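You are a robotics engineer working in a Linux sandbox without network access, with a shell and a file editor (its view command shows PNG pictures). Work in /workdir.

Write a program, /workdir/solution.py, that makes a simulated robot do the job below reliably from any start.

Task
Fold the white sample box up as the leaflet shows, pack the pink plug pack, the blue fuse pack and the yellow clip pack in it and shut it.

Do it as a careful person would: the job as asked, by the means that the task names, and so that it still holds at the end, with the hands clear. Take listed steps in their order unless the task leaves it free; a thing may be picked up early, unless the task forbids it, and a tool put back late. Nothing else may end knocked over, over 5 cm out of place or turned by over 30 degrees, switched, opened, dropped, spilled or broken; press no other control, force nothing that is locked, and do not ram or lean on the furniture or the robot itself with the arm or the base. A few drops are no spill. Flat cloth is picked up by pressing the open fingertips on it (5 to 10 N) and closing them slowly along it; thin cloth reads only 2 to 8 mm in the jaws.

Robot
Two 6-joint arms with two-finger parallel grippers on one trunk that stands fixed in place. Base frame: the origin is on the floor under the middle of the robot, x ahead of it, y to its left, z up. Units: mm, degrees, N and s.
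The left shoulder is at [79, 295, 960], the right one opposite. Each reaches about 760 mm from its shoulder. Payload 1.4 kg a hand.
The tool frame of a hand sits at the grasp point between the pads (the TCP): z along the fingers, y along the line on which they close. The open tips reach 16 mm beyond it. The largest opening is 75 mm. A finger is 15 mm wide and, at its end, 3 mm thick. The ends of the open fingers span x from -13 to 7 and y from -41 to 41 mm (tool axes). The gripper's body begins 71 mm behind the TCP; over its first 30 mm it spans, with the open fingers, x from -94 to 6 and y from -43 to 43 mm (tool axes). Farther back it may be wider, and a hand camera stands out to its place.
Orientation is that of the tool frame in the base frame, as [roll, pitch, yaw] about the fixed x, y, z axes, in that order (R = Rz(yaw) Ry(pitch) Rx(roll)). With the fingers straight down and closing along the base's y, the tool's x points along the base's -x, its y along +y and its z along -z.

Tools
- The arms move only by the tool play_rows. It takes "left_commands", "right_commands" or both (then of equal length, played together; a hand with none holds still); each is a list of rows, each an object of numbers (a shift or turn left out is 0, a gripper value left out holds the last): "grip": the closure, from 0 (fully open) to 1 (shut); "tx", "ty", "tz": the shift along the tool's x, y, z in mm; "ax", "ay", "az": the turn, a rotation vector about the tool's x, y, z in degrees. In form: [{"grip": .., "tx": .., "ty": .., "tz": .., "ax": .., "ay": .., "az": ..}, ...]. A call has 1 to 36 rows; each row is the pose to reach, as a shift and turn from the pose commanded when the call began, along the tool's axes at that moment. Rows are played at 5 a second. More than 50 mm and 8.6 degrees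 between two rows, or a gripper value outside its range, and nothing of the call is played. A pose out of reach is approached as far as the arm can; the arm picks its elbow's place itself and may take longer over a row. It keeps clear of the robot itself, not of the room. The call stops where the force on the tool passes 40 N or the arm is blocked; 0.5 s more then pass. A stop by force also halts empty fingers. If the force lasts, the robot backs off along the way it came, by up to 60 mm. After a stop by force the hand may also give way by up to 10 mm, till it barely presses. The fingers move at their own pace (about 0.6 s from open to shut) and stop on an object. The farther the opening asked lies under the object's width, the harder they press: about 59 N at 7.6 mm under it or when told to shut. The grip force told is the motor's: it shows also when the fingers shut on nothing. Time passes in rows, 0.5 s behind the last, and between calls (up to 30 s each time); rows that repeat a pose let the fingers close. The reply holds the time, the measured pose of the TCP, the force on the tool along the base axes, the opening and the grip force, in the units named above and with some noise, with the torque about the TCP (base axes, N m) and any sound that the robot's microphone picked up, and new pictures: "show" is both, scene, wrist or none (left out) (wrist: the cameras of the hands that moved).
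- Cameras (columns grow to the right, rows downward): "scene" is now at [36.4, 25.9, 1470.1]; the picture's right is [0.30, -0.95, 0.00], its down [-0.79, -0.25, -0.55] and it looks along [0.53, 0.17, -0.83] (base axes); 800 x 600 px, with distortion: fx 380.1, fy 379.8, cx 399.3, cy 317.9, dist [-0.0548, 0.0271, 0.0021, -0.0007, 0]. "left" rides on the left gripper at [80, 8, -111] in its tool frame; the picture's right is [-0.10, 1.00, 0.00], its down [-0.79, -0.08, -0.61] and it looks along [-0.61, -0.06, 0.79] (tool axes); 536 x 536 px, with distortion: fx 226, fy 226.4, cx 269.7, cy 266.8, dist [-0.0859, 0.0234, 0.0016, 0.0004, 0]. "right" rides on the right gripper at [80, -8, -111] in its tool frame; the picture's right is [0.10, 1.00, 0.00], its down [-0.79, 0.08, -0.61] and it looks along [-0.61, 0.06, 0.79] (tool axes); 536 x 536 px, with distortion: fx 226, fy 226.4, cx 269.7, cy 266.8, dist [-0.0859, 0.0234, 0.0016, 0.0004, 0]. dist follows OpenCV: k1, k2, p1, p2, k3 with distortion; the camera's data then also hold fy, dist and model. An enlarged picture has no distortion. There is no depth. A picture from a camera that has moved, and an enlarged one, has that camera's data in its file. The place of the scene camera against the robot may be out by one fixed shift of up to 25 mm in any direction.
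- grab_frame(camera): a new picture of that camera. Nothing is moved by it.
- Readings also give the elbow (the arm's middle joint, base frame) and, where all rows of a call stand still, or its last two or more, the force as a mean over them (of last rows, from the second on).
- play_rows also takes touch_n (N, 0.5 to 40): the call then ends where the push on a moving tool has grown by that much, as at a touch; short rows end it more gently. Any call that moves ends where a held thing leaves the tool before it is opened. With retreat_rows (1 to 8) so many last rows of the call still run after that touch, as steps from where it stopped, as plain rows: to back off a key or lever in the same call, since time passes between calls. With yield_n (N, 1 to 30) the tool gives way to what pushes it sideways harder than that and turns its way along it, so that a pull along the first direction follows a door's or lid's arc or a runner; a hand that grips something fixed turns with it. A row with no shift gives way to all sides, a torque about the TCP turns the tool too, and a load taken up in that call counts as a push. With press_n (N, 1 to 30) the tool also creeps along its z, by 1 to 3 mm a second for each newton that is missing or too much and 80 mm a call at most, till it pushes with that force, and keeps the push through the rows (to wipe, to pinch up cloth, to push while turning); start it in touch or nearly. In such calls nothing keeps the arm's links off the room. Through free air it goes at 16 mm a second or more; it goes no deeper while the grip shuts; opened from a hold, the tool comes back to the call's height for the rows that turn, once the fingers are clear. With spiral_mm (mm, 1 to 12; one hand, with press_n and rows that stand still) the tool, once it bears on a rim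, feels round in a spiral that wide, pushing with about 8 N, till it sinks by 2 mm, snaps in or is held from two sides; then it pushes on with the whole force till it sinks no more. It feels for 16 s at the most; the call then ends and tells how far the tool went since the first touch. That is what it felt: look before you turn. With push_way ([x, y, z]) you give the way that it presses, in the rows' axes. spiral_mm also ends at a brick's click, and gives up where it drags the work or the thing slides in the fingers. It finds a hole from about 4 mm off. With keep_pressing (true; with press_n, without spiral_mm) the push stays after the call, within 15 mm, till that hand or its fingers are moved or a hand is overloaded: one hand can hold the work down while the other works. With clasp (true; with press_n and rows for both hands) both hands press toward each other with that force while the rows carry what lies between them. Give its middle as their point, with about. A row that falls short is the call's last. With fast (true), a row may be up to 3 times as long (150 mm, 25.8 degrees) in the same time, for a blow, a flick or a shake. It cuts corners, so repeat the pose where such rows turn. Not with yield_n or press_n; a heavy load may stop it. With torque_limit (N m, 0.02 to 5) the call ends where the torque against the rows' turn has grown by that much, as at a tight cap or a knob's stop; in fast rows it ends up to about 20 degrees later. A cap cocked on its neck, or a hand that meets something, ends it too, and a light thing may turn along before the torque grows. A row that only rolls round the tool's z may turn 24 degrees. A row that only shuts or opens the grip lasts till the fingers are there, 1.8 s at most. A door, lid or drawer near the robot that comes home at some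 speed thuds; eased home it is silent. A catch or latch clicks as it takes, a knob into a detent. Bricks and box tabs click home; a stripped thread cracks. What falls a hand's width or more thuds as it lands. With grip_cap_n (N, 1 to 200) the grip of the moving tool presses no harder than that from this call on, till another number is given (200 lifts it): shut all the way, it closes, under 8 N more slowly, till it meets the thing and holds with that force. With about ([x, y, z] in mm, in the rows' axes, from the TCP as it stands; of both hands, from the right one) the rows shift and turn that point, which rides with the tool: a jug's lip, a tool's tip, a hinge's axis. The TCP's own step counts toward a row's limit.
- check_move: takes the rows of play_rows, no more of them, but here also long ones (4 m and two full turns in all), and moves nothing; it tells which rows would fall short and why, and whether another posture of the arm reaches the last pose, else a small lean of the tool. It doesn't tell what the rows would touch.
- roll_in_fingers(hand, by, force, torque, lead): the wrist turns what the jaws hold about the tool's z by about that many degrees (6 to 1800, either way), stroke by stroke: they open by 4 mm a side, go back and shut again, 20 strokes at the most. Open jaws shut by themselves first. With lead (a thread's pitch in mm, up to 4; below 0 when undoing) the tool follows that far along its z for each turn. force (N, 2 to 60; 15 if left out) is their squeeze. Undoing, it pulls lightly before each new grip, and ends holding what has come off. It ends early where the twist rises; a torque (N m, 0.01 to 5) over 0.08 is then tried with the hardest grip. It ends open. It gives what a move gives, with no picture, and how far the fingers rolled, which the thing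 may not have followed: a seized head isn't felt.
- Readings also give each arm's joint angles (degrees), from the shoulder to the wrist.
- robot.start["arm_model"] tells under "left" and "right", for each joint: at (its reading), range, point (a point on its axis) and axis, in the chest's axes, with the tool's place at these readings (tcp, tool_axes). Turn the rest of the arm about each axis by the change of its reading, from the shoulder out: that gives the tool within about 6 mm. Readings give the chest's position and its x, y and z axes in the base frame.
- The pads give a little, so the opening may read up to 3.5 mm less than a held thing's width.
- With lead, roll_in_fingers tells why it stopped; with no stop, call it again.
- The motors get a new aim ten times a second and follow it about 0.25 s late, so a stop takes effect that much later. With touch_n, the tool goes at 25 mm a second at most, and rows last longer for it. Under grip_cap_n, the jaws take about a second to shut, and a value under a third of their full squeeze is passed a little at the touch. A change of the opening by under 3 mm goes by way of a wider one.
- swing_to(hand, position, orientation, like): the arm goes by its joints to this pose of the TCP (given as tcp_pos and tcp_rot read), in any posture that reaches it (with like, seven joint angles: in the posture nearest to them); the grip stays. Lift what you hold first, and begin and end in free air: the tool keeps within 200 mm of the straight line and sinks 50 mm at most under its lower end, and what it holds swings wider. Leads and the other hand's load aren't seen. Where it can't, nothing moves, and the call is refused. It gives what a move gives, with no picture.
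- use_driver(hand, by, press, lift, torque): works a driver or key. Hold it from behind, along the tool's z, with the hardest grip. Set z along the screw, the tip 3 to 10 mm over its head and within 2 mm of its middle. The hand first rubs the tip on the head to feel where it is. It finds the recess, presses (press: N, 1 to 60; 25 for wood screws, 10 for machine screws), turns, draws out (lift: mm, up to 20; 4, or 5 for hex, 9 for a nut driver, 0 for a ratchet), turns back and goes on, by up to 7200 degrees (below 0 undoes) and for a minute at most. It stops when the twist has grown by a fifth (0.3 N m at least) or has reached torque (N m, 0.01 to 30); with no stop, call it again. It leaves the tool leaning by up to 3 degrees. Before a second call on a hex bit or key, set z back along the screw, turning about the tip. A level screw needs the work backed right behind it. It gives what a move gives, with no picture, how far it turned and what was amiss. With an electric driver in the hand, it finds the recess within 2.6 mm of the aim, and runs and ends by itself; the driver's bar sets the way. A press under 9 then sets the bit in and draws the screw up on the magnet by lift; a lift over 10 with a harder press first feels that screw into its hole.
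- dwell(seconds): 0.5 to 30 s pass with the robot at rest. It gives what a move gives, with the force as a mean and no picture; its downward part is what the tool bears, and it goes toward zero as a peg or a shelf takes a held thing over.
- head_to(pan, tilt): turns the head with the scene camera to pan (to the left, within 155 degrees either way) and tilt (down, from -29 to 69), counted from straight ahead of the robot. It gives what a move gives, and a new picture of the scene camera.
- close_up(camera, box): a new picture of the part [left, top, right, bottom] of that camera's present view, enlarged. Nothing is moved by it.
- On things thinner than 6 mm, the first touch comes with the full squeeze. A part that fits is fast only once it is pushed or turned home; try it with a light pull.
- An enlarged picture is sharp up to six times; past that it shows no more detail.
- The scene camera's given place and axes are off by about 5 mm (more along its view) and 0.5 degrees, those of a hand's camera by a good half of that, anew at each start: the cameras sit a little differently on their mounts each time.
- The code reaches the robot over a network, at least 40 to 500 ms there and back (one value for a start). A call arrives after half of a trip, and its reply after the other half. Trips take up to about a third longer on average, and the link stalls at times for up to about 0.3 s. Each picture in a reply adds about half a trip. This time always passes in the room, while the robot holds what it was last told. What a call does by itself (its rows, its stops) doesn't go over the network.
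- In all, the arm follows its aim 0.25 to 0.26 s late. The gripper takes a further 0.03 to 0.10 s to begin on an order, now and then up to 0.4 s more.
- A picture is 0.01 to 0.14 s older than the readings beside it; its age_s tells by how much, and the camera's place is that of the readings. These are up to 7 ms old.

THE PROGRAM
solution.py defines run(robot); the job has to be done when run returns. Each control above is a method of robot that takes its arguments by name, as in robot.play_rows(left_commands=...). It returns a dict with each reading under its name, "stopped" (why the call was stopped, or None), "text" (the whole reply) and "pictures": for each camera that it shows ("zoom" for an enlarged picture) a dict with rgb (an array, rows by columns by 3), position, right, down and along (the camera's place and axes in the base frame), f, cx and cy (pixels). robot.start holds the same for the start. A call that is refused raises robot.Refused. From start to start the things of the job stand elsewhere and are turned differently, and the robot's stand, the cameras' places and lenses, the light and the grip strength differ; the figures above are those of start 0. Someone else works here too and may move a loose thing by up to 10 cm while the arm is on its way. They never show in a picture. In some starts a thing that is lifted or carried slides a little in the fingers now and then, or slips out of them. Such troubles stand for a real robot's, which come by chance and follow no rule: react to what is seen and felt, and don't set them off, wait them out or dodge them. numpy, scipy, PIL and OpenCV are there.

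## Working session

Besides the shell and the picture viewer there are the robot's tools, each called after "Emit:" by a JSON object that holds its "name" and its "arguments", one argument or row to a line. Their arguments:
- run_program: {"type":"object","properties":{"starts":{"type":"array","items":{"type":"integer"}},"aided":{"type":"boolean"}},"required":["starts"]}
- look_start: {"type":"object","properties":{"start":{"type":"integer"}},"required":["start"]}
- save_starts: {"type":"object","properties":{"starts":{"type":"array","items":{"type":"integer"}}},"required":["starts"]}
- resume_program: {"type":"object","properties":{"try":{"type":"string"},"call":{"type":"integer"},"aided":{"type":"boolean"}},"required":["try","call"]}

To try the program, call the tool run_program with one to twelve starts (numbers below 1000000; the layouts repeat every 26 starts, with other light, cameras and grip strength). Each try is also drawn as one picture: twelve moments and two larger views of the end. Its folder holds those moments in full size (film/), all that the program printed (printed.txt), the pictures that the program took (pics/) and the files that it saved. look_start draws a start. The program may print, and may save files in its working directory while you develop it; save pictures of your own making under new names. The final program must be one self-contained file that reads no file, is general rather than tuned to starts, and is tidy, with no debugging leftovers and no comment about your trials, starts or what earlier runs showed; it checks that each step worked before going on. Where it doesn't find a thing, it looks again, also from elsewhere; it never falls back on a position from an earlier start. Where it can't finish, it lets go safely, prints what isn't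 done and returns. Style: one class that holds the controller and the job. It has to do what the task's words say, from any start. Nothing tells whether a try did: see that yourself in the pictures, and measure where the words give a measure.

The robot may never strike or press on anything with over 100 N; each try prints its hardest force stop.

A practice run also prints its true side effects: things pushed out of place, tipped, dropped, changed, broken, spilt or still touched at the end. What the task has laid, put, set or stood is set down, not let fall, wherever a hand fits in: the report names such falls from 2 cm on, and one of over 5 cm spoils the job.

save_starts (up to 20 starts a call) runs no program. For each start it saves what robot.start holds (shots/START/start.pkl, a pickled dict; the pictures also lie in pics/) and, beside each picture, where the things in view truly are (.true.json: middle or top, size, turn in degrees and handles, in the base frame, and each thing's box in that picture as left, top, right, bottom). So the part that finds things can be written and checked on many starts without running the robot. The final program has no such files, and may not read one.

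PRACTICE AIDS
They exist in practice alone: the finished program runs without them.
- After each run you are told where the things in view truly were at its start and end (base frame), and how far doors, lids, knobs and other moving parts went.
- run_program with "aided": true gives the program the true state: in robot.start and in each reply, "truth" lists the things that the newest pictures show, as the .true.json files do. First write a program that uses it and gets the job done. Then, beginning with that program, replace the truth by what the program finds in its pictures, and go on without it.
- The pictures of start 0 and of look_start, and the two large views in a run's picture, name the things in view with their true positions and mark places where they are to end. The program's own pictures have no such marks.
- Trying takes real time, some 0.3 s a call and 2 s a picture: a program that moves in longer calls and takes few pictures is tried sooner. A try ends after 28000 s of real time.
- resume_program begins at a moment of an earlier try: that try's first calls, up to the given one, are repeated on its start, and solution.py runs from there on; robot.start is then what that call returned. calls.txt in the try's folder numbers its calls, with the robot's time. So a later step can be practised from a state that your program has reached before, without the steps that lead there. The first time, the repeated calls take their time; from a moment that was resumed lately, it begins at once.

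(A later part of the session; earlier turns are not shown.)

```bash
cd /workdir; cat src/15_room.py src/30_hold.py src/35_shift.py src/40_fold.py
```

```text
    # ---------------------------------------------------------------- keeping clear

    @staticmethod
    def finger_balls(opening):
        """Balls (x, y, z, radius in the tool frame) that fill the two fingers."""
        balls = []
        for back in (1.4, 5, 10, 16, 23, 31, 40, 50, 61, 74):
            radius = np.interp(back, (0, 28, 55, 75), (1.35, 3.3, 8.5, 12))
            edge = np.interp(back, (0, 61, 72), (-6, -66, -92))
            for x in np.linspace(7 - radius, edge + radius, 3 + int(back / 14)):
                balls += [(x, s * (opening / 2 + radius), 16 - back, radius) for s in (-1, 1)]
        return np.array(balls)

    def bulk(self, hand, tools, opening):
        """Centres and radii of balls that fill a hand and its forearm, for tool poses in the box frame."""
        balls = [(x, y, -86, 17) for x in (-79, -56, -32, -9) for y in (-28, 0, 28)]
        balls += [(-44, 0, -115, 31), (-44, 0, -140, 31), (-44, 0, -166, 36), (88, 9 if hand == "left" else -9, -122, 20)]
        balls = np.vstack([self.finger_balls(opening), balls, [(x, 0, -128, 11) for x in range(-5, 70, 17)]])
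        centres = moved_by(tools, balls[:, :3])
        q = np.radians(self.inverse(hand, inv(self.arm_base[hand]) @ self.box @ tools))[..., None, :]
        upper, fore, wrist = q[..., 1], q[..., 1] + q[..., 2] - np.radians(ELBOW_BEND), q[..., 1:4].sum(-1)
        along, down, out, radii = np.array([(1, 1, 45, 36), (1, 0.5, 35, 32), (1, 0, 0, 46), (0.8, 0, 0, 46), (0.6, 0, 0, 48),
                                            (0.4, 0, 0, 52), (0.2, 0, 0, 60), (0, 0, 0, 70)]).T
        reach = (SHOULDER_OUT + UPPER_ARM * np.sin(upper) + along * FOREARM * np.sin(fore)
                 + down * WRIST_LINK * np.sin(wrist) - out * np.cos(wrist))
        up = (UPPER_ARM * np.cos(upper) + along * FOREARM * np.cos(fore)
              + down * WRIST_LINK * np.cos(wrist) + out * np.sin(wrist))
        arm = self.shoulder[hand] + np.stack([reach * np.cos(q[..., 0]), reach * np.sin(q[..., 0]), up], -1)
        return np.concatenate([centres, apply(inv(self.box) @ self.arm_base[hand], arm)], -2), np.r_[balls[:, 3], radii]

    @staticmethod
    def gap(one, other):
        """The least distance between two sets of balls; the first may hold many poses."""
        (a, ra), (b, rb) = one, other
        squares = (a ** 2).sum(-1)[..., None] + (b ** 2).sum(-1) - 2 * a @ b.T
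        return (np.sqrt(np.maximum(squares, 0)) - rb - ra[:, None]).min((-1, -2))

    def panel_pose(self, name, angles=None):
        """What takes a panel from the flat blank to its place in the box frame; the rim's two creases bend alike."""
        parent, point, axis, _ = PANELS[name]
        if parent is None:
            return pose()
        crease = pose([*point, CARD / 2], turn("z", np.degrees(np.arctan2(axis[1], axis[0]))))
        angle = {**self.angle, **(angles or {})}["rim" if name == "inner" else name]
        return self.panel_pose(parent, angles) @ crease @ pose(rotation=turn("x", angle)) @ inv(crease)

    def box_points(self):
        """Points along the edges of all panels, in the box frame."""
        return np.vstack([apply(self.panel_pose(n), self.rim_points(tuple(p[3]), 8.0)[0]) for n, p in PANELS.items()])

    def pack_gap(self, points, names=PACKS):
        """How far points of the box frame are from the nearest of some packs."""
        gaps = [norm(np.maximum(abs(apply(inv(place) @ self.box, points)) - size / 2, 0), axis=-1)
                for name, (place, size) in self.packs.items() if name in names]
        return np.min(gaps + [np.full(points.shape[:-1], np.inf)], 0)

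    def card_gap(self, bulk, names=PANELS, angles=None):
        """The least distance from a hand's balls to some panels."""
        gaps = []
        for name in names:
            local = apply(inv(self.panel_pose(name, angles)), bulk[0])
            gaps.append(np.hypot(np.maximum(outside(PANELS[name][3], local), 0), local[..., 2] - CARD / 2) - CARD / 2 - bulk[1])
        return np.min(gaps, (0, -1))

    def world_gap(self, bulk):
        """The least distance from a hand's balls to the robot's trunk and to what stands around the box."""
        centres, radii = apply(self.box, bulk[0]), bulk[1]
        base = apply(self.table, centres)
        trunk = np.hypot(np.maximum(base[..., 0] - TRUNK_FRONT, 0), np.maximum(base[..., 2] - TRUNK_TOP, 0))
        clutter = np.interp(norm(centres[..., :2], axis=-1), (150, 160, 290, 300), (0, 20, 20, 65))
        above = np.where(radii > 10, centres[..., 2] - clutter, np.inf)
        behind = -apply(inv(self.leaflet @ pose(rotation=turn("y", LEAFLET_LEAN))), centres)[..., 0]
        return (np.min([trunk, above, behind], 0) - radii).min(-1)

    def other_gap(self, hand, bulk):
        """The least distance from a hand's balls to the other hand, as it stands and as it is aimed."""
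        hand = other(hand)
        return np.min([self.gap(bulk, self.bulk(hand, inv(self.box) @ tool, self.opening[hand]))
                       for tool in (self.where(hand), self.aim(hand))], 0)

    def reach_room(self, hand, tools):
        """How much room the joints have at poses in the box frame, weighed like a distance."""
        joints = self.joints_for(hand, self.box @ tools)
        rooms, bend = 3 * np.minimum(joints - JOINT_LOW, JOINT_HIGH - joints), np.radians(joints[..., 2] - ELBOW_BEND)
        rooms[..., 2] = (UPPER_ARM + FOREARM) / 8 * bend * abs(bend) - 10
        return rooms.min(-1)

    def hand_room(self, hand, tools, opening):
        """How much room a hand has at some poses, in its joints and among what stands around."""
        return np.minimum(self.reach_room(hand, tools) - 3, self.world_gap(self.bulk(hand, tools, opening)))

    def travel(self, hand, goal, opening, within=2.5):
        """Go up, over the box and the other hand, and down to a pose in the box frame."""
        if self.holder == hand:
            self.let_up(hand)
        if hand in self.unsure or norm((self.aim(hand) - self.where(hand))[:3, 3]) > 12:
            self.regain(hand)
        start, frame = inv(self.box) @ self.aim(hand), inv(self.box) @ self.arm_base[hand]
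        parked = self.inverse(hand, PARKED[hand]) + self.joint_error[hand]
        ways, height = [], max(self.box_points()[:, 2].max(), 20) + 55
        for detour in (0.0, 0.3, 0.6, 1.0):
            ends = [pose([0, 0, max(0, height - p[2, 3])]) @ p for p in (start, goal)]
            a, b = self.within_range(self.inverse(hand, inv(frame) @ ends), 2)
            t = np.linspace(0, 1, 2 + int((abs(a - b).max() + detour * abs(a - parked).max()) / 14))[:, None]
            way = frame @ self.forward(hand, a + (b - a) * t + 4 * t * (1 - t) * detour * (parked - (a + b) / 2))
            bulk = self.bulk(hand, way, max(opening, self.opening[hand]))
            gaps = np.min([self.world_gap(bulk), self.other_gap(hand, bulk) - 10, self.card_gap(bulk)], 0)
            ways.append((min(gaps.min(), gaps[0] - 2, gaps[-1] - 2, 15), -detour, list(way)))
        way = max(ways, key=lambda w: w[:2])[2] + [goal]
        self.push(hand, way, 40.0, [self.opening[hand]] + [opening] * (len(way) - 1))
        self.settle(hand, within)

    def park(self, hand):
        if norm(self.command[hand][:3, 3] - PARKED[hand][:3, 3]) > 30:
            self.travel(hand, inv(self.box) @ self.true_pose(hand, PARKED[hand]), self.opening[hand], np.inf)

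    def clear_hands(self):
        """Let go of whatever is gripped and park both hands, the holding one last."""
        for hand in sorted(HANDS, key=lambda h: h == self.holder) * 3:
            width = self.reading[hand + "_gripper_width"]
            try:
                if width > self.opening[hand] + 2:
                    self.move(hand, [], opening=min(width + 12, FULL_OPENING), rest=3)
                self.park(hand)
            except (Astray, self.robot.Refused) as why:
                print("Parking again:", why)

    # ---------------------------------------------------------------- holding the box down

    @staticmethod
    def merged(*bulks):
        """One set of balls out of several, each of which may hold many poses."""
        return (np.vstack([c.reshape(-1, 3) for c, _ in bulks]),
                np.concatenate([np.broadcast_to(r, c.shape[:-1]).ravel() for c, r in bulks]))

    def raised(self, angles=None):
        """The panels that do not lie flat."""
        return [n for n in PANELS if self.panel_pose(n, angles)[2, 2] < 0.99]

    def plan_hold(self, hand, spots, force, work, stages):
        """The best pose in which shut fingers press on one of some spots, and how much room it has.

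        It keeps clear of the balls that the working hand sweeps, and of the panels at each of some stages.
        """
        spot, way, lean, spin = (a.ravel() for a in np.meshgrid(
            range(len(spots)), np.arange(0, 360, 15), np.arange(10, 59, 8), np.arange(0, 360, 30)))
        rotations = turn("z", way) @ turn("y", lean) @ turn("z", spin) @ DOWN
        corners = np.c_[np.clip(-40 * rotations[:, 2, :2], (-6, -2.7), (7, 2.7)), np.full(len(spot), TIP)]
        tools = placed(np.array([[*s, CARD] for s in spots])[spot], rotations, corners)
        aims = self.pushing(hand, tools, [0, 0, -force])
        room = np.minimum(self.reach_room(hand, tools), self.reach_room(hand, aims) + 12)
        cost = 0.12 * lean + 1.0 * spot + self.whims(len(spot))
        best = (-np.inf, -np.inf, None)
        for k in np.argsort(cost - np.minimum(room, 25)):
            if min(room[k], 25) - cost[k] <= best[0]:
                break
            bulk = self.bulk(hand, tools[k], 0)
            least = min(25, room[k], self.world_gap(bulk) + 5, self.gap(bulk, work) - 12)
            if least - cost[k] > best[0]:
                least = min(least, self.gap(self.bulk(hand, aims[k], 0), work) - 10,
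                            *(self.card_gap(bulk, self.raised(s), s) + 15 for s in stages if self.raised(s)))
            if least - cost[k] > best[0]:
                best = (least - cost[k], least, tools[k])
        return best[1:]

    def hold_for(self, strokes, spots, force, stages):
        """Choose one of some strokes, and press the box down with the other hand, clear of it.

        A stroke is its merit, its hand, and that hand's poses, aims and openings.
        """
        best, tried = (-np.inf, None, None), []
        for stroke in strokes:
            merit, hand, tools, aims, openings = stroke[:5]
            if merit <= best[0] or len(tried) == 8:
                break
            if any(h == hand and norm(to_step(inv(t) @ tools[0])[3:]) < 35 for h, t in tried):
                continue
            tried.append((hand, tools[0]))
            some = np.linspace(0, len(tools) - 1, 5).round().astype(int)
            work = self.merged(*[self.bulk(hand, np.array([tools[k], aims[k], pose([0, 0, 45]) @ tools[k]]), openings[k])
                                 for k in some])
            room, hold = self.plan_hold(other(hand), spots, force, work, stages)
            if room > 5 and merit + min(room - 18, 0) > best[0]:
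                best = (merit + min(room - 18, 0), stroke[1:], hold)
        _, stroke, hold = best
        if stroke is None:
            raise Astray("there is no room for both hands at the box")
        holder = other(stroke[0])
        self.approach(holder, pose([0, 0, 14]) @ hold, 0)
        self.move(holder, [pose([0, 0, -4]) @ hold, self.pushing(holder, hold, [0, 0, -force])], 10.0)
        self.holder = holder
        return stroke

    def let_up(self, hand):
        """Take the load off the holding hand and lift it a little."""
        tool, self.holder = inv(self.box) @ self.where(hand), None
        self.move(hand, [tool, pose([0, 0, 18]) @ tool], 14.0)

    # ---------------------------------------------------------------- bringing the box within reach

    def ground_room(self, points):
        """How much room a fingertip has at points of the box frame: beside the packs, and where the table surely is."""
        on_table = 2 * (12 - outside(self.ground, apply(self.box, points)))
        return np.minimum(np.where(points[..., 2] > 0, np.inf, on_table), self.pack_gap(points) - 9)

    def step_room(self, step, shifts):
        """How much room the hands would have for a step after each of some shifts of the box."""
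        if step in PINCHES:
            width, places = PINCHES[step]
            rows = [(-2, FULL_OPENING, 0, PINCH_PUSH, PINCH_PULL, 0), (26, 30, 0, PINCH_PUSH, PINCH_PULL, 0)]
            return np.max([self.pinch_room((hand, shifts @ self.crease_frame(step, along), flip, tilt), 70 - width, rows)[1].min(-1)
                           for hand, along, flip, tilt in product(HANDS, places[-2:], (1, -1), TILTS)], 0)
        if step.endswith(" ear"):
            courses = self.ear_courses(step)[1]
            best = courses[np.argsort(-self.ear_room(step, courses))[:4]]
            return np.max([self.ear_room(step, shifts[:, None] @ course) for course in best], 0) - 2
        strokes, spots = STRADDLES[step]
        rooms = [np.max([self.straddle_room((hand, shifts @ self.crease_frame(panel), flip, tilt), rows) - 0.2 * abs(tilt)
                         for tilt in range(-32, 33, 8)], 0) for (hand, panel, flip), rows in strokes.items()]
        return np.min(rooms + [self.ground_room(moved_by(shifts, spots)).min(-1)], 0)

    def shift_costs(self, shifts):
        """What speaks against each of some shifts of the box; the first of them is none.

        The box may hang over the table's edge, and nudge a pack that surely stays on the table.
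        """
        stages = np.stack([shifts, from_step(to_step(shifts) / 2)])
        edges = moved_by(self.box @ stages, self.box_points()[::2])
        toward_robot = self.ground - 300 * self.leaflet[:3, 0]
        within = 6 - outside(np.vstack([self.ground, toward_robot]), edges).max((0, 2))
        before_trunk = apply(self.table, edges)[..., 0].min((0, 2)) - TRUNK_FRONT
        borne = -25 - outside(self.ground, moved_by(self.box @ shifts, [(0, -30, 0), (0, 75, 0)])).max(1)
        room = np.min([within, before_trunk, borne], 0)
        steps = abs(to_step(shifts))
        costs = np.where(room < min(room[0], 0), np.inf, 0.04 * norm(steps[:, :2], axis=1) + 0.1 * steps[:, 5])
        for name, (place, _) in self.packs.items():
            nudged = self.pack_gap(apply(inv(self.box), edges), [name]).min((0, 2))
            stays = outside(self.ground, (self.box @ shifts @ inv(self.box) @ place)[:, :3, 3]) < -3
            costs += np.where(nudged < min(4, max(nudged[0], 0.1)), np.where(stays, 9, np.inf), 0)
        return np.r_[0, costs[1:]]

    def best_shift(self, steps):
        """The least shift of the box that makes room for a step and, if it can, for those that follow."""
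        x, y, yaw = (np.r_[0, a.ravel()] for a in np.meshgrid(range(-132, 73, 12), range(-120, 76, 15), range(-36, 37, 6)))
        shifts = pose(np.c_[x, y, 0 * x], turn("z", yaw))
        costs = self.shift_costs(shifts)
        shifts, costs = shifts[costs < np.inf], costs[costs < np.inf]
        first, *later = (self.step_room(step, shifts) for step in steps)
        merits = np.minimum(first, 10) + 3 * np.minimum(first, 5) + 0.4 * sum(np.clip(room, -15, 8) for room in later)
        return shifts[(merits - costs).argmax()]

    def take_side(self, side, shift):
        """Grip a side from above, so that the hand can go through a shift; the hand and its pose."""
        wall, sign, plans = self.panel_pose(side), np.sign(PANELS[side][1][0]), []
        for hand, y, flip, tilt in product(HANDS, (0, 20, -20), (1, -1), TILTS):
            grasp = placed(apply(wall, (101 * sign, y, CARD / 2)), turn("y", sign * (90 - self.angle[side]))
                           @ turn("x", tilt) @ turn("z", 90 * flip) @ DOWN, (0, 0, 8))
            ends = np.array([grasp @ pose([0, 0, -35]), grasp, shift @ grasp])
            room = min(self.reach_room(hand, ends).min(), self.world_gap(self.bulk(hand, ends, 30)).min(), 20)
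            plans.append((room - 0.2 * abs(tilt) - 0.1 * abs(y) + 3 * (hand == "left"), hand, grasp))
        _, hand, grasp = max(plans, key=lambda p: p[0])
        self.approach(hand, grasp @ pose([0, 0, -35]), 34)
        self.push(hand, [grasp], 10.0)
        self.push(hand, [], opening=0, rest=4, grip_cap_n=30)
        return hand, grasp

    def slide_box(self, shift):
        """Take the box by its near side and slide it over the table."""
        if apart(shift, pose()) > 1:
            hand, grasp = self.take_side("near side", shift)
            self.push(hand, [pose([0, 0, 2]) @ shift @ grasp], 6.0, rest=1)
            self.box = self.box @ shift
            self.settle(hand, 4)
            self.push(hand, [grasp] * 4 + [grasp @ pose([0, 0, -50])], 15.0, 34)

    def make_room(self, *steps):
        """Slide the box, if need be, to where the hands have room for the first of some steps."""
        self.repeat(lambda: self.slide_box(self.best_shift(steps)), ["near side"],
                    lambda: self.step_room(steps[0], pose()[None])[0] > 0, 3, None)

    # ---------------------------------------------------------------- folding a panel with one hand

    @staticmethod
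    def crease_frame(panel, along=0.0):
        """A frame on the table under a panel's crease, with x toward its free edge."""
        _, point, axis, _ = PANELS[panel]
        return pose([*point, 0], turn("z", np.degrees(np.arctan2(axis[0], -axis[1])))) @ pose([0, along, 0])

    def pinch_poses(self, way, inset, rows, most=MOST_GIVE):
        """Poses and aims of a hand whose inner fingertip stands on the card, inset from a crease.

        A row holds the inward roll, the opening, the tip's height over the card, the push down, the pull inward
        and the share of the push that the outer fingertip bears.
        """
        hand, crease, flip, tilt = way
        roll, opening, height, down, inward, share = np.array(rows, float).T
        upright, zero = turn("x", tilt) @ turn("z", 90 * flip) @ DOWN, 0 * roll
        inner = np.c_[zero + np.clip(-40 * upright[2, 0], -6, 7), flip * opening / 2, zero + TIP]
        lift = CARD + height + 2 * np.sin(np.radians(np.maximum(roll, 0)))
        tools = crease[..., None, :, :] @ placed(np.c_[zero - inset, zero, lift], turn("y", -roll) @ upright, inner)
        forces = np.c_[-inward, zero, -down] @ inv(crease[..., :3, :3])
        return tools, self.pushing(hand, tools, forces, inner - np.outer(share * flip * opening, [0, 1, 0]), most)

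    def pinch_room(self, way, inset, rows):
        """The poses of a pinch, and how much room the arm has at each."""
        tools, aims = self.pinch_poses(way, inset, rows, PASSING_GIVE)
        outer_tip = self.ground_room(moved_by(way[1], [(FULL_OPENING - inset + 2, 0, 0)]))
        return tools, np.minimum(np.minimum(self.reach_room(way[0], tools) - 3, self.reach_room(way[0], aims)), outer_tip)

    def pinch_strength(self, way, inset):
        """The share of a pinch's usual forces that the soft arm can bring up."""
        tools, aims = self.pinch_poses(way, inset, [(0, FULL_OPENING, 0, PINCH_PUSH, PINCH_PULL, 0)], np.inf)
        return min(1.0, 0.85 * PASSING_GIVE / norm((aims - tools)[0, :3, 3]))

    @staticmethod
    def pinched_angle(width, inset, roll, opening):
        """How far a panel is bent when the outer finger bears on it."""
        beyond = opening - inset * np.cos(np.radians(roll)) - CARD / 2
        if beyond > 0:
            return roll + np.degrees(np.arccos(min(beyond / width, 1)))
        return roll + 90 + np.degrees(np.arctan2(-beyond, inset * np.sin(np.radians(roll)) + CARD))

    def plan_pinch(self, panel, inset, openings):
        """How far a pinch can roll, and the hand, place, way round and tilt that suit it best."""
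        rolls, ears_count = np.arange(-2, 31, 4), panel != "rim" and self.angle["far back ear"] > 45
        others = [n for n in self.raised() if (ears_count if n.endswith(" ear") else not self.rides_on(n, [panel]))]
        rows = [(r, openings[int(r > 10)], 0, PINCH_PUSH, PINCH_PULL, 0) for r in rolls]
        best = (-np.inf, 0, None)
        choices = list(product(TILTS, HANDS, enumerate(PINCHES[panel][1]), (1, -1)))
        for (tilt, hand, (rank, along), flip), whim in zip(choices, self.whims(len(choices))):
            way = hand, self.crease_frame(panel, along), flip, tilt
            heading = (inv(self.box @ way[1]) @ self.where(hand))[1, 0]
            bonus = whim + 3 * (hand == "left") - flip * heading - 0.7 * rank - 0.25 * abs(tilt - 22 * flip * (panel == "rim"))
            if 35 + bonus <= best[0]:
                continue
            tools, room = self.pinch_room(way, inset, rows)
            if room[0] > 0:
                bulk = self.bulk(hand, tools, openings[1])
                room = np.min([room, self.world_gap(bulk) - 3] + [self.card_gap(bulk, [n]) - 3 for n in others], 0)
            top = rolls[np.cumprod(room > 0) > 0].max(initial=-99)
            score = min(top, 30) + min(room[0], 20) / 4 + bonus + 20 * (self.pinch_strength(way, inset) - 1)
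            if score > best[0]:
                best = (score, top, way)
        return best[1:]

    def pinch(self, panel, goal, seconds):
        """Stand one fingertip beside a crease, take the panel's edge with the other, and roll and close the hand.

        The edge slides up the pad, and lets the jaws close, only once the panel stands steeply between them.
        """
        width, bent = PINCHES[panel][0], max(self.bent(panel), 0)
        rise = np.sin(np.radians(bent))
        edge = width * np.cos(np.radians(bent)) + CARD / 2 * rise
        inset = min(FULL_OPENING - 5 - edge, width + 6)
        span, wide, push = inset + edge, FULL_OPENING, np.interp(bent, (20, 50), (PINCH_PUSH, 17))
        top, way = self.plan_pinch(panel, inset, (span, span - 10 - 40 * rise))
        if top < 14:
            raise Astray("the box's %s is out of reach" % panel)

        def aims_for(rows, most=MOST_GIVE):
            return list(self.pinch_poses(way, inset, rows, most)[1])

        steep = np.degrees(np.arcsin(min(rise + inset / width * np.sin(np.radians(top)), 1)))
        jammed = inset * np.cos(np.radians(top)) + width * np.cos(np.radians(steep))
        shut = max((w for w in range(4, 66) if self.pinched_angle(width, inset, top, w) >= goal), default=4)
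        hand, shut = way[0], max(shut, (jammed - 9) * (steep < 32))
        likely = np.interp(steep, (35, 62), (max(jammed, shut), shut))
        above, *landing = self.pinch_poses(way, inset - 4.5, [(-2.3, wide, z, 0, 0, 0) for z in (12 + width * rise, 4, 0, -4, -9)])[0]
        self.approach(hand, above, wide)
        self.push(hand, landing + aims_for([(-2.3, wide, 0, 0.8 * push, 2, 0.35)]), 12.0)

        rolls, pull = np.linspace(3, top, 2 + int(top / 8)), np.interp(bent, (15, 30), (PINCH_PULL, 0.6 * PINCH_PULL))
        rows = [(-2.3, span, 0, push, pull * t, 0.45 - 0.3 * t) for t in (0.4, 0.6, 0.7, 0.8, 0.9, 1)]
        rows += [(r, max(span - r * (0.3 + 0.8 * rise), likely), 0, push, np.interp(r, (10, 25), (pull, 4)), -0.1) for r in rolls]
        aims = aims_for(rows, np.r_[[MOST_GIVE] * 5, np.interp([0, *rolls], (10, 25), (PASSING_GIVE, 125))][:, None])
        aims += aims_for([(top, max(likely, shut + 8), 0, push, 2, 0)] * 6)
        grip = PINCH_GRIP * self.pinch_strength(way, inset)
        release = aims_for([(top, w, 0, down, 0, 0) for w, down in (((likely + wide) / 2, 16), (wide, 14), (wide, 12), (wide, 8), (wide, 0))])
        if steep > 66:
            self.push(hand, aims + aims_for([(top, shut, 0, 14, 2, 0)], 70), 40.0, shut, grip_cap_n=grip)
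            self.wait(seconds)
            self.push(hand, release, 40.0, wide)
        else:
            aims += aims[-1:] * (MOST_ROWS - len(self.rows_for(hand, aims + release, 40.0, 0)[0]))
            self.push(hand, aims + release, 40.0, [shut] * len(aims) + [wide] * len(release), grip_cap_n=grip)
        self.push(hand, aims_for([(top - 8, wide, 15, 0, 0, 0), (0, wide, 65, 0, 0, 0)]))

    def bent(self, panel):
        """How far a panel is bent; the narrow rim counts with both its creases."""
        return self.angle[panel] * (1 + (panel == "rim"))

    def bend(self, panel, goal, seconds, enough, *later):
        """Bend a panel toward one angle, for some seconds, till it springs back no farther than to another."""
        def act():
            if self.angle["near side"] >= 45:
                self.make_room(panel, *later)
            self.pinch(panel, goal + 4 * self.setbacks, seconds)

        self.repeat(act, [panel], lambda: self.bent(panel) >= enough, 8, "the box's %s would not fold up" % panel)
```

```bash
cd /workdir; cat src/45_ears.py src/50_front.py src/70_lid.py src/80_job.py src/90_dev.py
```

```text
    # ---------------------------------------------------------------- the ears

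    def against(self, panel, angles, rotations, point, opening=0.0):
        """Poses in which the fingers touch a panel's outer face with their tip by a point of it, and where they touch."""
        frame, balls = self.panel_pose(panel, angles), self.finger_balls(opening)
        local = placed([*point, 0], frame[:3, :3].T @ rotations, (0, 0, TIP))
        centres = moved_by(local, balls[:, :3])
        depths = centres[..., 2] + balls[:, 3] - 3 * np.maximum(outside(PANELS[panel][3], centres) - 2, 0)
        local[..., 2, 3] -= depths.max(-1)
        return frame @ local, np.take_along_axis(centres, depths.argmax(-1)[..., None, None], -2)[..., 0, :2]

    def ear_courses(self, ear):
        """The stages of an ear's sweep, the courses on which shut fingers can do it, and their merits.

        The fingers have to bear low on the ear and far from its crease, or the side tips inward and the ear jams.
        """
        side, (x, y), _, _ = PANELS[ear]
        angles = np.linspace(15, EAR_SWEEPS[y < 0], 8)
        stages = [{ear: -14}, {ear: 0}] + [{ear: a, side: np.interp(a, (55, 140), (84, 72))} for a in angles]
        way, lean, spin = (a.ravel() for a in np.meshgrid(np.arange(0, 360, 20), np.arange(8, 57, 8), np.arange(0, 360, 20)))
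        rotations = turn("z", way) @ turn("y", lean) @ turn("z", spin) @ DOWN
        tools, touches = (np.stack(a, 1) for a in zip(*[
            self.against(ear, s, rotations, (np.sign(x) * np.interp(s[ear], (40, 100), (84, 87)), y + 35 * np.sign(y)))
            for s in stages]))
        heights, radii = np.moveaxis(abs(touches[:, 2:] - (np.sign(x) * 71.5, y)), -1, 0)
        tipping = (heights * np.cos(np.radians(angles)) / radii).max(1)
        merits = 0.5 * np.minimum(radii.min(1), 32) - 0.1 * lean - 30 * tipping
        good = np.flatnonzero((tipping < 0.75) & (radii.min(1) > 22) & (moved_by(tools, [(0, 0, TIP)])[..., 2].min((1, 2)) > 7))
        good = good[self.card_gap(self.bulk(HANDS[y < 0], tools[good], 0), [side, "floor"]).min(1) > 3]
        return stages, tools[good], merits[good]

    def ear_room(self, ear, courses):
        """How much room the hand at an ear's end of the box has on some courses, and over their ends."""
        tools = np.concatenate([courses[:, ::3], pose([0, 0, 50]) @ courses[:, [0, -6]]], 1)
        return self.hand_room(HANDS["front" in ear], tools, 0).min(1)

    def ear_strokes(self, ear):
        """The strokes that sweep an ear inward, best first, and some stages of the sweep."""
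        hand, (stages, tools, merits) = HANDS["front" in ear], self.ear_courses(ear)
        aims = self.pushing(hand, tools, [self.panel_pose(ear, s)[:3, 2] * 1.7 * (s[ear] > 0) for s in stages])
        room = self.ear_room(ear, tools)
        merits = merits + np.minimum(room, 15) + self.whims(len(room))
        return [(merits[k], hand, tools[k], aims[k], np.zeros(len(stages))) for k in np.argsort(-merits) if room[k] > -4], stages[3::2]

    def sweep_ear(self, ear):
        """Sweep an ear far into the box, so that it stays across the box's end."""
        end, (strokes, stages) = np.sign(PANELS[ear][1][1]), self.ear_strokes(ear)
        hand, tools, aims, _ = self.hold_for(strokes, [(0, -end * y) for y in (40, 85, 130)], 12, stages)
        self.travel(hand, pose([0, 0, 45]) @ tools[0], 0)
        self.push(hand, aims, 12.0)
        self.wait(7)
        self.move(hand, [*tools[:-7:-1], pose([0, 0, 50]) @ tools[-6]], 15.0)

    def fold_ear(self, ear, *later):
        def act():
            self.make_room(ear, *later)
            self.sweep_ear(ear)

        self.repeat(act, [ear, PANELS[ear][0]], lambda: self.angle[ear] >= 74, 5, "the box's %s would not fold in" % ear)

    def ear_press(self, ears):
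        """Poses and openings in which the left fingers' backs press one or both back ears down from above.

        Each finger goes along with its ear's tip, which moves inward as the ear pulls its side upright.
        """
        points = np.array([[apply(self.panel_pose(e, {PANELS[e][0]: a}), (np.sign(PANELS[e][1][0]) * 107, 100, CARD / 2))
                            for a in np.linspace(self.angle[PANELS[e][0]], 93, 3)] for e in ears])[:, [0, 0, 0, 0, 0, 1, 1, 2, 2]]
        middles, openings = points.mean(0), np.clip(np.ptp(points[..., 0], axis=0) - 3, 0, FULL_OPENING)
        middles[0, 2] += 16
        plans = []
        for spin, lean in product(range(-24, 25, 12), (40, 34)):
            tools = placed(middles, turn("z", spin) @ turn("x", -lean) @ turn("z", 90) @ DOWN, FINGER_BACK)
            room = min(self.reach_room("left", tools).min(), self.world_gap(self.bulk("left", tools, 0)).min() + 8, 15)
            plans.append((room - 0.3 * abs(spin) + 0.4 * lean, tools))
        return max(plans, key=lambda p: p[0])[1], list(openings)

    def press_ears(self, ears, force):
        """Hold one or both sides upright by their back ears."""
        (above, *tools), openings = self.ear_press(ears)
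        self.approach("left", above, openings[0])
        forces = np.outer([0, 0.6, 0.65, 0.7, 0.75, 0.8, 0.9, 1], [0, 0, -force])
        self.push("left", self.pushing("left", np.array(tools), forces, FINGER_BACK), 8.0, openings[1:])
        self.holder = "left"

    def right_side(self, side):
        """Press a side upright that has sagged while its ears were folded."""
        def act():
            self.press_ears([side.replace("side", "back ear")], 8)
            self.wait(4)

        self.repeat(act, [side], lambda: self.angle[side] >= 75, 2, None)

    # ---------------------------------------------------------------- working across a crease

    def straddling(self, way, rows):
        """Poses and aims of a hand that closes across a crease.

        A row holds the place of the inner fingertip (outward, up), the inward roll, the opening, and the push
        (inward, down).
        """
        hand, crease, flip, tilt = way
        out, up, roll, opening, inward, down = np.array([row[:6] for row in rows], float).T
        upright, zero = turn("x", tilt) @ turn("z", 90 * flip) @ DOWN, 0 * roll
        inner = np.c_[zero + np.clip(-40 * upright[2, 0], -6, 7), flip * opening / 2, zero + TIP]
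        tools = crease[..., None, :, :] @ placed(np.c_[out, zero, up], turn("y", -roll) @ upright, inner)
        return tools, self.pushing(hand, tools, np.c_[-inward, zero, -down] @ inv(crease[..., :3, :3]), inner)

    def straddle_room(self, way, rows):
        tools, aims = self.straddling(way, rows)
        return np.minimum(self.reach_room(way[0], tools) - 3, self.reach_room(way[0], aims)).min(-1)

    def straddle_way(self, step, post):
        """A hand, its crease and its way round, with the tilt that suits a step best."""
        (hand, panel, flip), rows = post, STRADDLES[step][0][post]

        def merit(way):
            bulk = self.bulk(hand, self.straddling(way, rows)[0], 30)
            return min(self.straddle_room(way, rows), self.world_gap(bulk).min() + 10, 15) - 0.25 * abs(way[3] - 8 * flip)

        return max(((hand, self.crease_frame(panel), flip, tilt) for tilt in range(-32, 33, 4)), key=merit)

    def follow(self, way, rows, **options):
        """Go through rows under light loads, and make up for what the soft arm falls short by.

        Each row also tells how near the hand has to come, and how many seconds it stays.
        """
        hand, extra = way[0], np.zeros(3)
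        for tool, aim, (_, _, _, opening, _, down, near, stay) in zip(*self.straddling(way, rows), rows):
            extra = extra * (near < LOOSELY or down > 0)
            for _ in range(4):
                if not self.move(hand, [pose(extra) @ aim], 12.0, opening, int(5 * stay), **options):
                    if "left the tool" in self.reading["stopped"]:
                        continue
                    raise Astray("the %s hand was stopped" % hand)
                miss = apply(tool, (0, 0, TIP)) - self.tip(hand)
                extra = np.clip(extra + np.clip(0.6 * miss, -5, 5) * (1, 1, near < LOOSELY), -16, 16)
                if norm(miss) < near:
                    break

    def begin(self, way, rows, go, **options):
        """Go to the first of some rows, and follow the others."""
        go(way[0], self.straddling(way, rows)[0][0], rows[0][3])
        self.follow(way, rows[1:], **options)

    # ---------------------------------------------------------------- the front wall

    def lift_front(self):
        """Get under the front wall's bent end and raise the wall; it sinks back about halfway."""
        self.make_room("front")
        way = self.straddle_way("front", AT_FRONT)
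        self.hold_for([(0, "right", *self.straddling(way, WEDGE), [0] * len(WEDGE))], [(0, 15), (0, 25), (0, 35)], 16, [{}])
        self.begin(way, WEDGE, self.travel)
        self.angle["front"] = 46

    def roll_front(self):
        """Roll the front wall's end over the ears and down into the box, till its tabs click into their slots.

        The ears of sagging sides stand too high for the rim, so the left hand keeps the sides upright meanwhile.
        """
        self.make_room("front")
        way, hook = self.straddle_way("front", AT_FRONT), self.bent("rim")
        self.press_ears(["far back ear", "near back ear"], 16)
        self.begin(way, ASTRIDE if hook > 150 else (FORK if hook > 62 else PUSH_OVER) + TUCK, self.travel, grip_cap_n=40)
        self.angle.update({"front": 90, "rim": 90, "near side": 88, "far side": 88, "near front ear": 90, "far front ear": 90})
        self.follow(way, SQUEEZE)
        self.follow(way, PULL_DOWN, grip_cap_n=11)
        self.follow(way, PRESS_RIM)

    def front_locked(self):
        return self.angle["front"] > 80 and self.bent("rim") > 150 and self.clicks >= 2

    def fold_front(self):
        self.bend("rim", 80, 1, 11, "front")
        self.repeat(self.lift_front, ["rim", "front"], lambda: self.angle["front"] > 35, 3, "the box's front wall would not rise")
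        self.repeat(self.roll_front, ["rim", "front"], self.front_locked, 4, "the box's front wall would not lock")

    # ---------------------------------------------------------------- the lid

    def lid_rise(self):
        """By how many degrees the lid stands open."""
        return 180 - self.angle["back"] - self.angle["lid"]

    def turn_lid(self, front, back):
        """Turn the back wall and the lid over the box, till the flap is a little above the front wall."""
        if self.lid_rise() > 75:
            self.begin(front, TIP_BOX, self.approach, grip_cap_n=40)
            if not 4 < self.reading["right_gripper_width"] < 15:
                raise Astray("the box's front wall was missed")
            self.angle["back"] += 14
            self.begin(back, TURN_LID[:4], self.travel)
            self.angle.update(back=60, lid=30)
            self.follow(front, HOLD_BOX)
            self.follow(back, TURN_LID[4:-2])
            self.follow(front, STOP_FRONT)
        else:
            self.begin(front, [TAKE_FLAP[0], STOP_FRONT[-1]], self.approach, grip_cap_n=40)
            self.begin(back, TURN_LID[-5:-2], self.travel)
        self.follow(back, TURN_LID[-2:])

    def close_lid(self):
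        """Turn the lid over, tuck its flap behind the front wall and press it flush; the sprung flap keeps it shut."""
        front, back = self.straddle_way("lid", AT_FRONT), self.straddle_way("lid", AT_BACK)
        if self.lid_rise() < 16:
            self.begin(front, PRESS_LID[-1:] + PRESS_LID[2:], self.approach)
        else:
            self.turn_lid(front, back)
            self.follow(front, TAKE_FLAP)
            self.follow(back, STOP_BACK)
            self.holder = "left"
            self.follow(front, [(out - 2 * min(self.setbacks, 2), *rest) for out, *rest in FOLD_FLAP] + PRESS_LID)
            self.follow(back, STOP_BACK[-3:0:-1])
            self.holder = None
        self.angle.update(back=87, lid=93, flap=87)

    def shut_box(self):
        self.repeat(self.close_lid, ["lid", "back"], lambda: self.lid_rise() < 3, 6, "the lid would not stay shut")

    # ---------------------------------------------------------------- the job

    def get_ready(self):
        for hand in HANDS:
            self.swing(hand, PARKED[hand])
        self.find_blank()
        self.find_leaflet()
        self.find_packs(list(PACKS))
        self.survey_table()
        for hand in HANDS:
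            self.repeat(lambda: self.calibrate(hand), [], lambda: self.calibrated(hand), 3,
                        "the %s hand's camera did not see the box" % hand)

    def fold_sides(self):
        self.bend("near side", 142, 12, 74)
        self.bend("far side", 142, 12, 74, "far front ear", "front")

    def fold_ears(self):
        for ear in ("far back ear", "near back ear", "far front ear", "near front ear"):
            self.fold_ear(ear, "far front ear", "front")
        for side in ("far side", "near side"):
            self.right_side(side)

    def fold_lid_edges(self):
        self.bend("near wing", 160, 8, 84, "flap", "far wing", "lid")
        self.bend("far wing", 160, 8, 84, "flap", "lid")
        self.bend("flap", 104, 2, 50, "lid")

    def run(self):
        steps = [("finding the box and the packs", self.get_ready), ("folding the sides up", self.fold_sides),
                 ("folding the ears in", self.fold_ears), ("locking the front wall", self.fold_front),
                 ("folding the lid's wings and flap", self.fold_lid_edges), ("packing", self.pack_box),
                 ("shutting the box", self.shut_box)]
        while steps:
            try:
                steps[0][1]()
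            except (Stuck, self.robot.Refused) as why:
                self.clear_hands()
                print("Stopped: %s. Not done: %s." % (why, ", ".join(name for name, _ in steps)))
                return
            steps.pop(0)
        print("The box is folded, packed and shut.")
import pickle, base64, time
np.set_printoptions(precision=1,suppress=True,linewidth=200)
TN={'':'floor','front wall':'front','wall top':'rim','inner wall':'inner','back wall':'back','lid':'lid','lid flap':'flap'}
for a,b in (('left','near'),('right','far')):
    TN.update({a+' side':b+' side',a+' front ear':b+' front ear',a+' back ear':b+' back ear',a+' lid wing':b+' wing'})
def short(n): return ''.join(w[0] for w in n.split()).upper() if ' ' in n else n
class Spy:
    def __init__(s,r,n=0): s.r=r; s.n=n; s.start=r.start; s.Refused=r.Refused; s.truth={}; s.fresh={}; s.log=open('log.txt','w'); s.calls=[]
    def __getattr__(s,k):
        f=getattr(s.r,k)
        def g(**kw):
            s.n+=1
            r=f(**kw)
            for t in r.get('truth') or []:
                n=t['name']
                if n.startswith('white sample box') and n[17:] in TN: n=TN[n[17:]]
                s.truth[n]=t
            if r.get('truth'): s.fresh={TN.get(t['name'][17:]):t for t in r['truth'] if t['name'].startswith('white sample box')}
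            odd=[l for l in r['text'].split('\n') if not l.startswith(('left_','right_','clock','chest','head')) and 'joints allow' not in l and 'stops so far' not in l and 'an f, cx' not in l]
            print(s.n,k,r.get('clock'),[ (np.array(r[h+'_wrist_force']).tolist(),r[h+'_gripper_width']) for h in HANDS if h+'_wrist_force' in r],odd,r.get('stopped') or '',file=s.log,flush=True)
            for c,p in (r.get('pictures') or {}).items(): p['call']=s.n
            return r
        return g
class Dev(BoxJob):
    verbose=False; cheat=True; t0=time.time(); c0=time.process_time()
    shown=['front','rim','inner','near front ear','far front ear','near side','far side']
    def __init__(s,robot,state=None):
        s.aided=robot.start.get('truth') is not None
        if state:
            s.__dict__.update(pickle.loads(base64.b64decode(state))); s.robot=Spy(robot,s.ncall); s.reading=s.saved_reading
            if 'scene' in s.__dict__: s.lens={**OLD_LENS,'scene':s.__dict__.pop('scene')}
            for k,v in dict(set_down=set(),clicks=0,setbacks=0,unsure=set(),holder=None,leaflet=pose([170,0,0]),packs={}).items(): s.__dict__.setdefault(k,v)
            for c,p in s.lens.items(): p['rgb']=np.zeros((600,800,3) if c=='scene' else (536,536,3),np.uint8)
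            s.aided=True
        else: super().__init__(Spy(robot))
    def state(s):
        d={k:v for k,v in s.__dict__.items() if k not in('robot','reading','verbose','cheat','shown','views') and not callable(v)}
        d['saved_reading']={k:v for k,v in s.reading.items() if k not in('pictures','truth','text','arm_model')}; d['ncall']=s.robot.n
        d['lens']={c:{k:v for k,v in p.items() if k!='rgb' and isinstance(k,str)} for c,p in s.lens.items()}
        return d
    def keep(s):
        with open('states.pkl','ab') as f: pickle.dump((s.robot.n,pickle.dumps(s.state())),f)
    def move(s,*a,**k):
        r=super().move(*a,**k); s.keep()
        if s.verbose: s.trace(a[0])
        return r
    def say(s,*a): print('#',*a,file=s.robot.log,flush=True)
    def trace(s,h):
        if DRY: return
        f={}
        if s.aided and s.verbose>1: s.robot.grab_frame(camera=h); f=s.robot.fresh
        s.say(s.robot.n,'   ',h[0],s.tip(h),'F',s.force(h).round(),'w%.0f'%s.reading[h+'_gripper_width'],' '.join(f"{short(n)}={f[n]['now']:.0f}" for n in s.shown if n in f),'tilt %s'%f['floor']['tilt'] if f.get('floor',{}).get('tilt',0)>1 else '')
    def true_box(s):
        f=s.robot.fresh; ang={**s.angle,**{n:t['now'] for n,t in f.items() if n and 'now' in t}}
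        names=[n for n in f if n and 'centre' in f[n] and 'wing' not in n and n!='inner']
        if len(names)<3: return None
        mid=lambda n:(np.min(PANELS[n][3],0)+np.max(PANELS[n][3],0))/2
        a=np.array([apply(s.panel_pose(n,ang),[*mid(n),1.5]) for n in names])[:,:2]; b=np.array([f[n]['centre'] for n in names])[:,:2]
        za=(a-a.mean(0))@[1,1j]; zb=(b-b.mean(0))@[1,1j]; yaw=np.degrees(np.angle((zb*za.conj()).sum())); R=turn('z',yaw)
        return pose([*(b.mean(0)-R[:2,:2]@a.mean(0)),750],R)
    def spot_box(s,camera,*a):
        r=super().spot_box(camera,*a); s.views.append((camera,(r[2][0].get('call'),r[2][1],inv(s.box0)@s.box@r[1],round(float(r[0]),2)))); return r
    def read_angles(s,views,*panels):
        if DRY:
            n=panels[0]
            s.clicks+=2*(s.angle['front']>80)
            if len(panels)==1 or ' ear' in n: s.angle[n]=min({'rim':10,'flap':58}.get(n,90),s.angle[n]+(45 if ' ear' not in n else 90))
        else: super().read_angles(views,*panels); s.clear=s.clearness(views,panels)
    clear=0
    def look(s,*panels):
        s.verbose=False; s.clear_hands(); s.views=[]; s.box0=s.box; before=pickle.dumps(s.state()); T={}; note=''
        try: super().look(*panels)
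        finally:
            if s.aided and not DRY and panels:
                s.robot.grab_frame(camera='scene'); T={n:t['now'] for n,t in s.robot.fresh.items() if n and 'now' in t}
                if 'rim' in T and 'inner' in T: note='(%.0f+%.0f)'%(T['rim'],T['inner'])*('rim' in panels); T['rim']=(T['rim']+T['inner'])/2
                else: T.pop('rim',0)
                T.pop('inner',0)
            with open('looks.pkl','ab') as f: pickle.dump(dict(n=s.robot.n,state=before,panels=panels,views=s.views,truth=T,got=dict(s.angle)),f)
        s.say(s.robot.n,'LOOK t%.0f/%.0f/%.0f'%(s.reading['clock'],time.time()-s.t0,time.process_time()-s.c0),*[v and v[3] for _,v in s.views],'c%.2f'%s.clear*bool(panels),to_step(s.box)[[0,1,5]],' '.join(f'{short(n)}={a:.0f}'+(f'/{T[n]:.0f}' if n in T else '') for n,a in s.angle.items() if n in panels or abs(a-T.get(n,a))>6),note)
        for n in panels:
            if s.cheat and abs(s.angle[n]-T.get(n,s.angle[n]))>9: s.say('  MISREAD',n); s.angle[n]=T[n]
        s.keep()
    def fit_box(s,view,reach,*a,**k):
        s.score=1
        if DRY: return pose(),1
        r=super().fit_box(view,reach,*a,**k); s.score=r[1]
        if view[0].get('on hand'): s.say(s.robot.n,'  glance %.2f'%r[1],to_step(r[0])[[0,1,5]])
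        return r
    def fit_arm(s,h):
        r=super().fit_arm(h); n=len(s.sightings[h])
        if n>4: s.say(s.robot.n,'  cal',h,n,h in s.tip_rays,s.joint_error[h],'res',r[:6*n].reshape(-1,6).std(0),'sag',s.sag[h])
        return r
    def calibrated(s,h): return h in s.sighted_at if DRY else super().calibrated(h)
    def find_blank(s):
        if DRY: s.table=pose([458.36,42.52,750],turn('z',-4.73)); s.arm_base={h:inv(s.table) for h in HANDS}; s.scene_base=inv(s.table)
        else: super().find_blank()
        s.say('began',int(s.t0-BUILT),'table',to_step(s.table)[[0,1,2,5]])
    def spot_pack(s,view,name,within=np.inf,most_miss=2.4):
        if DRY and name in s.packs: return True
        r=super().spot_pack(view,name,within,most_miss)
        s.say(s.robot.n,'  pack',name[:4],within if within<99 else '',r and (to_step(inv(s.box)@s.packs[name][0])[[0,1,5]],s.packs[name][1])); return r
    def slide_box(s,shift): s.say('  slide',to_step(shift)[[0,1,5]]); super().slide_box(shift)
    def plan_pinch(s,*a):
        top,way=super().plan_pinch(*a); s.say('  pinch',a[0],top,way and (way[0],way[1][:2,3],way[2:]),'inset %.0f'%a[1]); return top,way
    def straddle_way(s,*a):
        w=super().straddle_way(*a); s.say('  way',*a,w[3]); return w
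    def attempt(s,act,panels):
        if LIMIT*60<time.time()-BUILT<4*3600: raise Stuck('wall clock limit')
        def told():
            try: act()
            except (Astray,s.robot.Refused) as e: s.say(s.robot.n,'  ASTRAY',type(e).__name__,str(e)[:200]); raise
        super().attempt(told,panels)
    def follow(s,way,rows,**k):
        s.say('  follow',way[0],np.array(rows[-1][:6])); s.verbose=2
        if DRY and rows[-1]==TIP_BOX[-1]: s.robot.r.block=8
        try: super().follow(way,rows,**k)
        finally: s.verbose=False
    def press_ears(s,ears,*a):
        s.say('  press',len(ears)); s.verbose=2*(len(ears)>1)
        try: super().press_ears(ears,*a)
        finally: s.verbose=False
    def carry(s,name,hand,grasp,width,goal):
        s.say('  carry',name,hand,width,'lean %.0f'%np.degrees(np.arccos(-grasp[2,2])),to_step(goal)[[0,1,5]]); s.verbose=1
        if DRY: s.robot.r.block=width
        super().carry(name,hand,grasp,width,goal)
        if DRY: s.robot.r.block=0
    def fit_angles(s,*a):
        if not DRY: super().fit_angles(*a)
    def fold_front(s):
        try: super().fold_front()
        except Stuck as e: s.say('FRONT FAILED',e); print('FRONT FAILED'); s.look('rim','front'); s.shut_box=lambda:None
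    def close_lid(s):
        s.shown=['back','lid','flap','near wing','far wing']; super().close_lid()
    def snap(s,tag,c=(0,40,0),r=170):
        p,_=s.enlarge(apply(s.box,np.array(c)+np.array([[r*.7,0,0],[-r*.7,0,0],[0,r,0],[0,-r,0]])))
        cv2.imwrite(f'snap_{s.robot.n:03d}_{tag}.jpg',p['rgb'][...,::-1])
DRY=False
OLD_LENS={'left': {'f': 226.0, 'cx': 269.7, 'cy': 266.8, 'fy': 226.4, 'dist': np.array([-0.0859,  0.0234,  0.0016,  0.0004,  0.    ])}, 'right': {'f': 226.0, 'cx': 269.7, 'cy': 266.8, 'fy': 226.4, 'dist': np.array([-0.0859,  0.0234,  0.0016,  0.0004,  0.    ])}}
```

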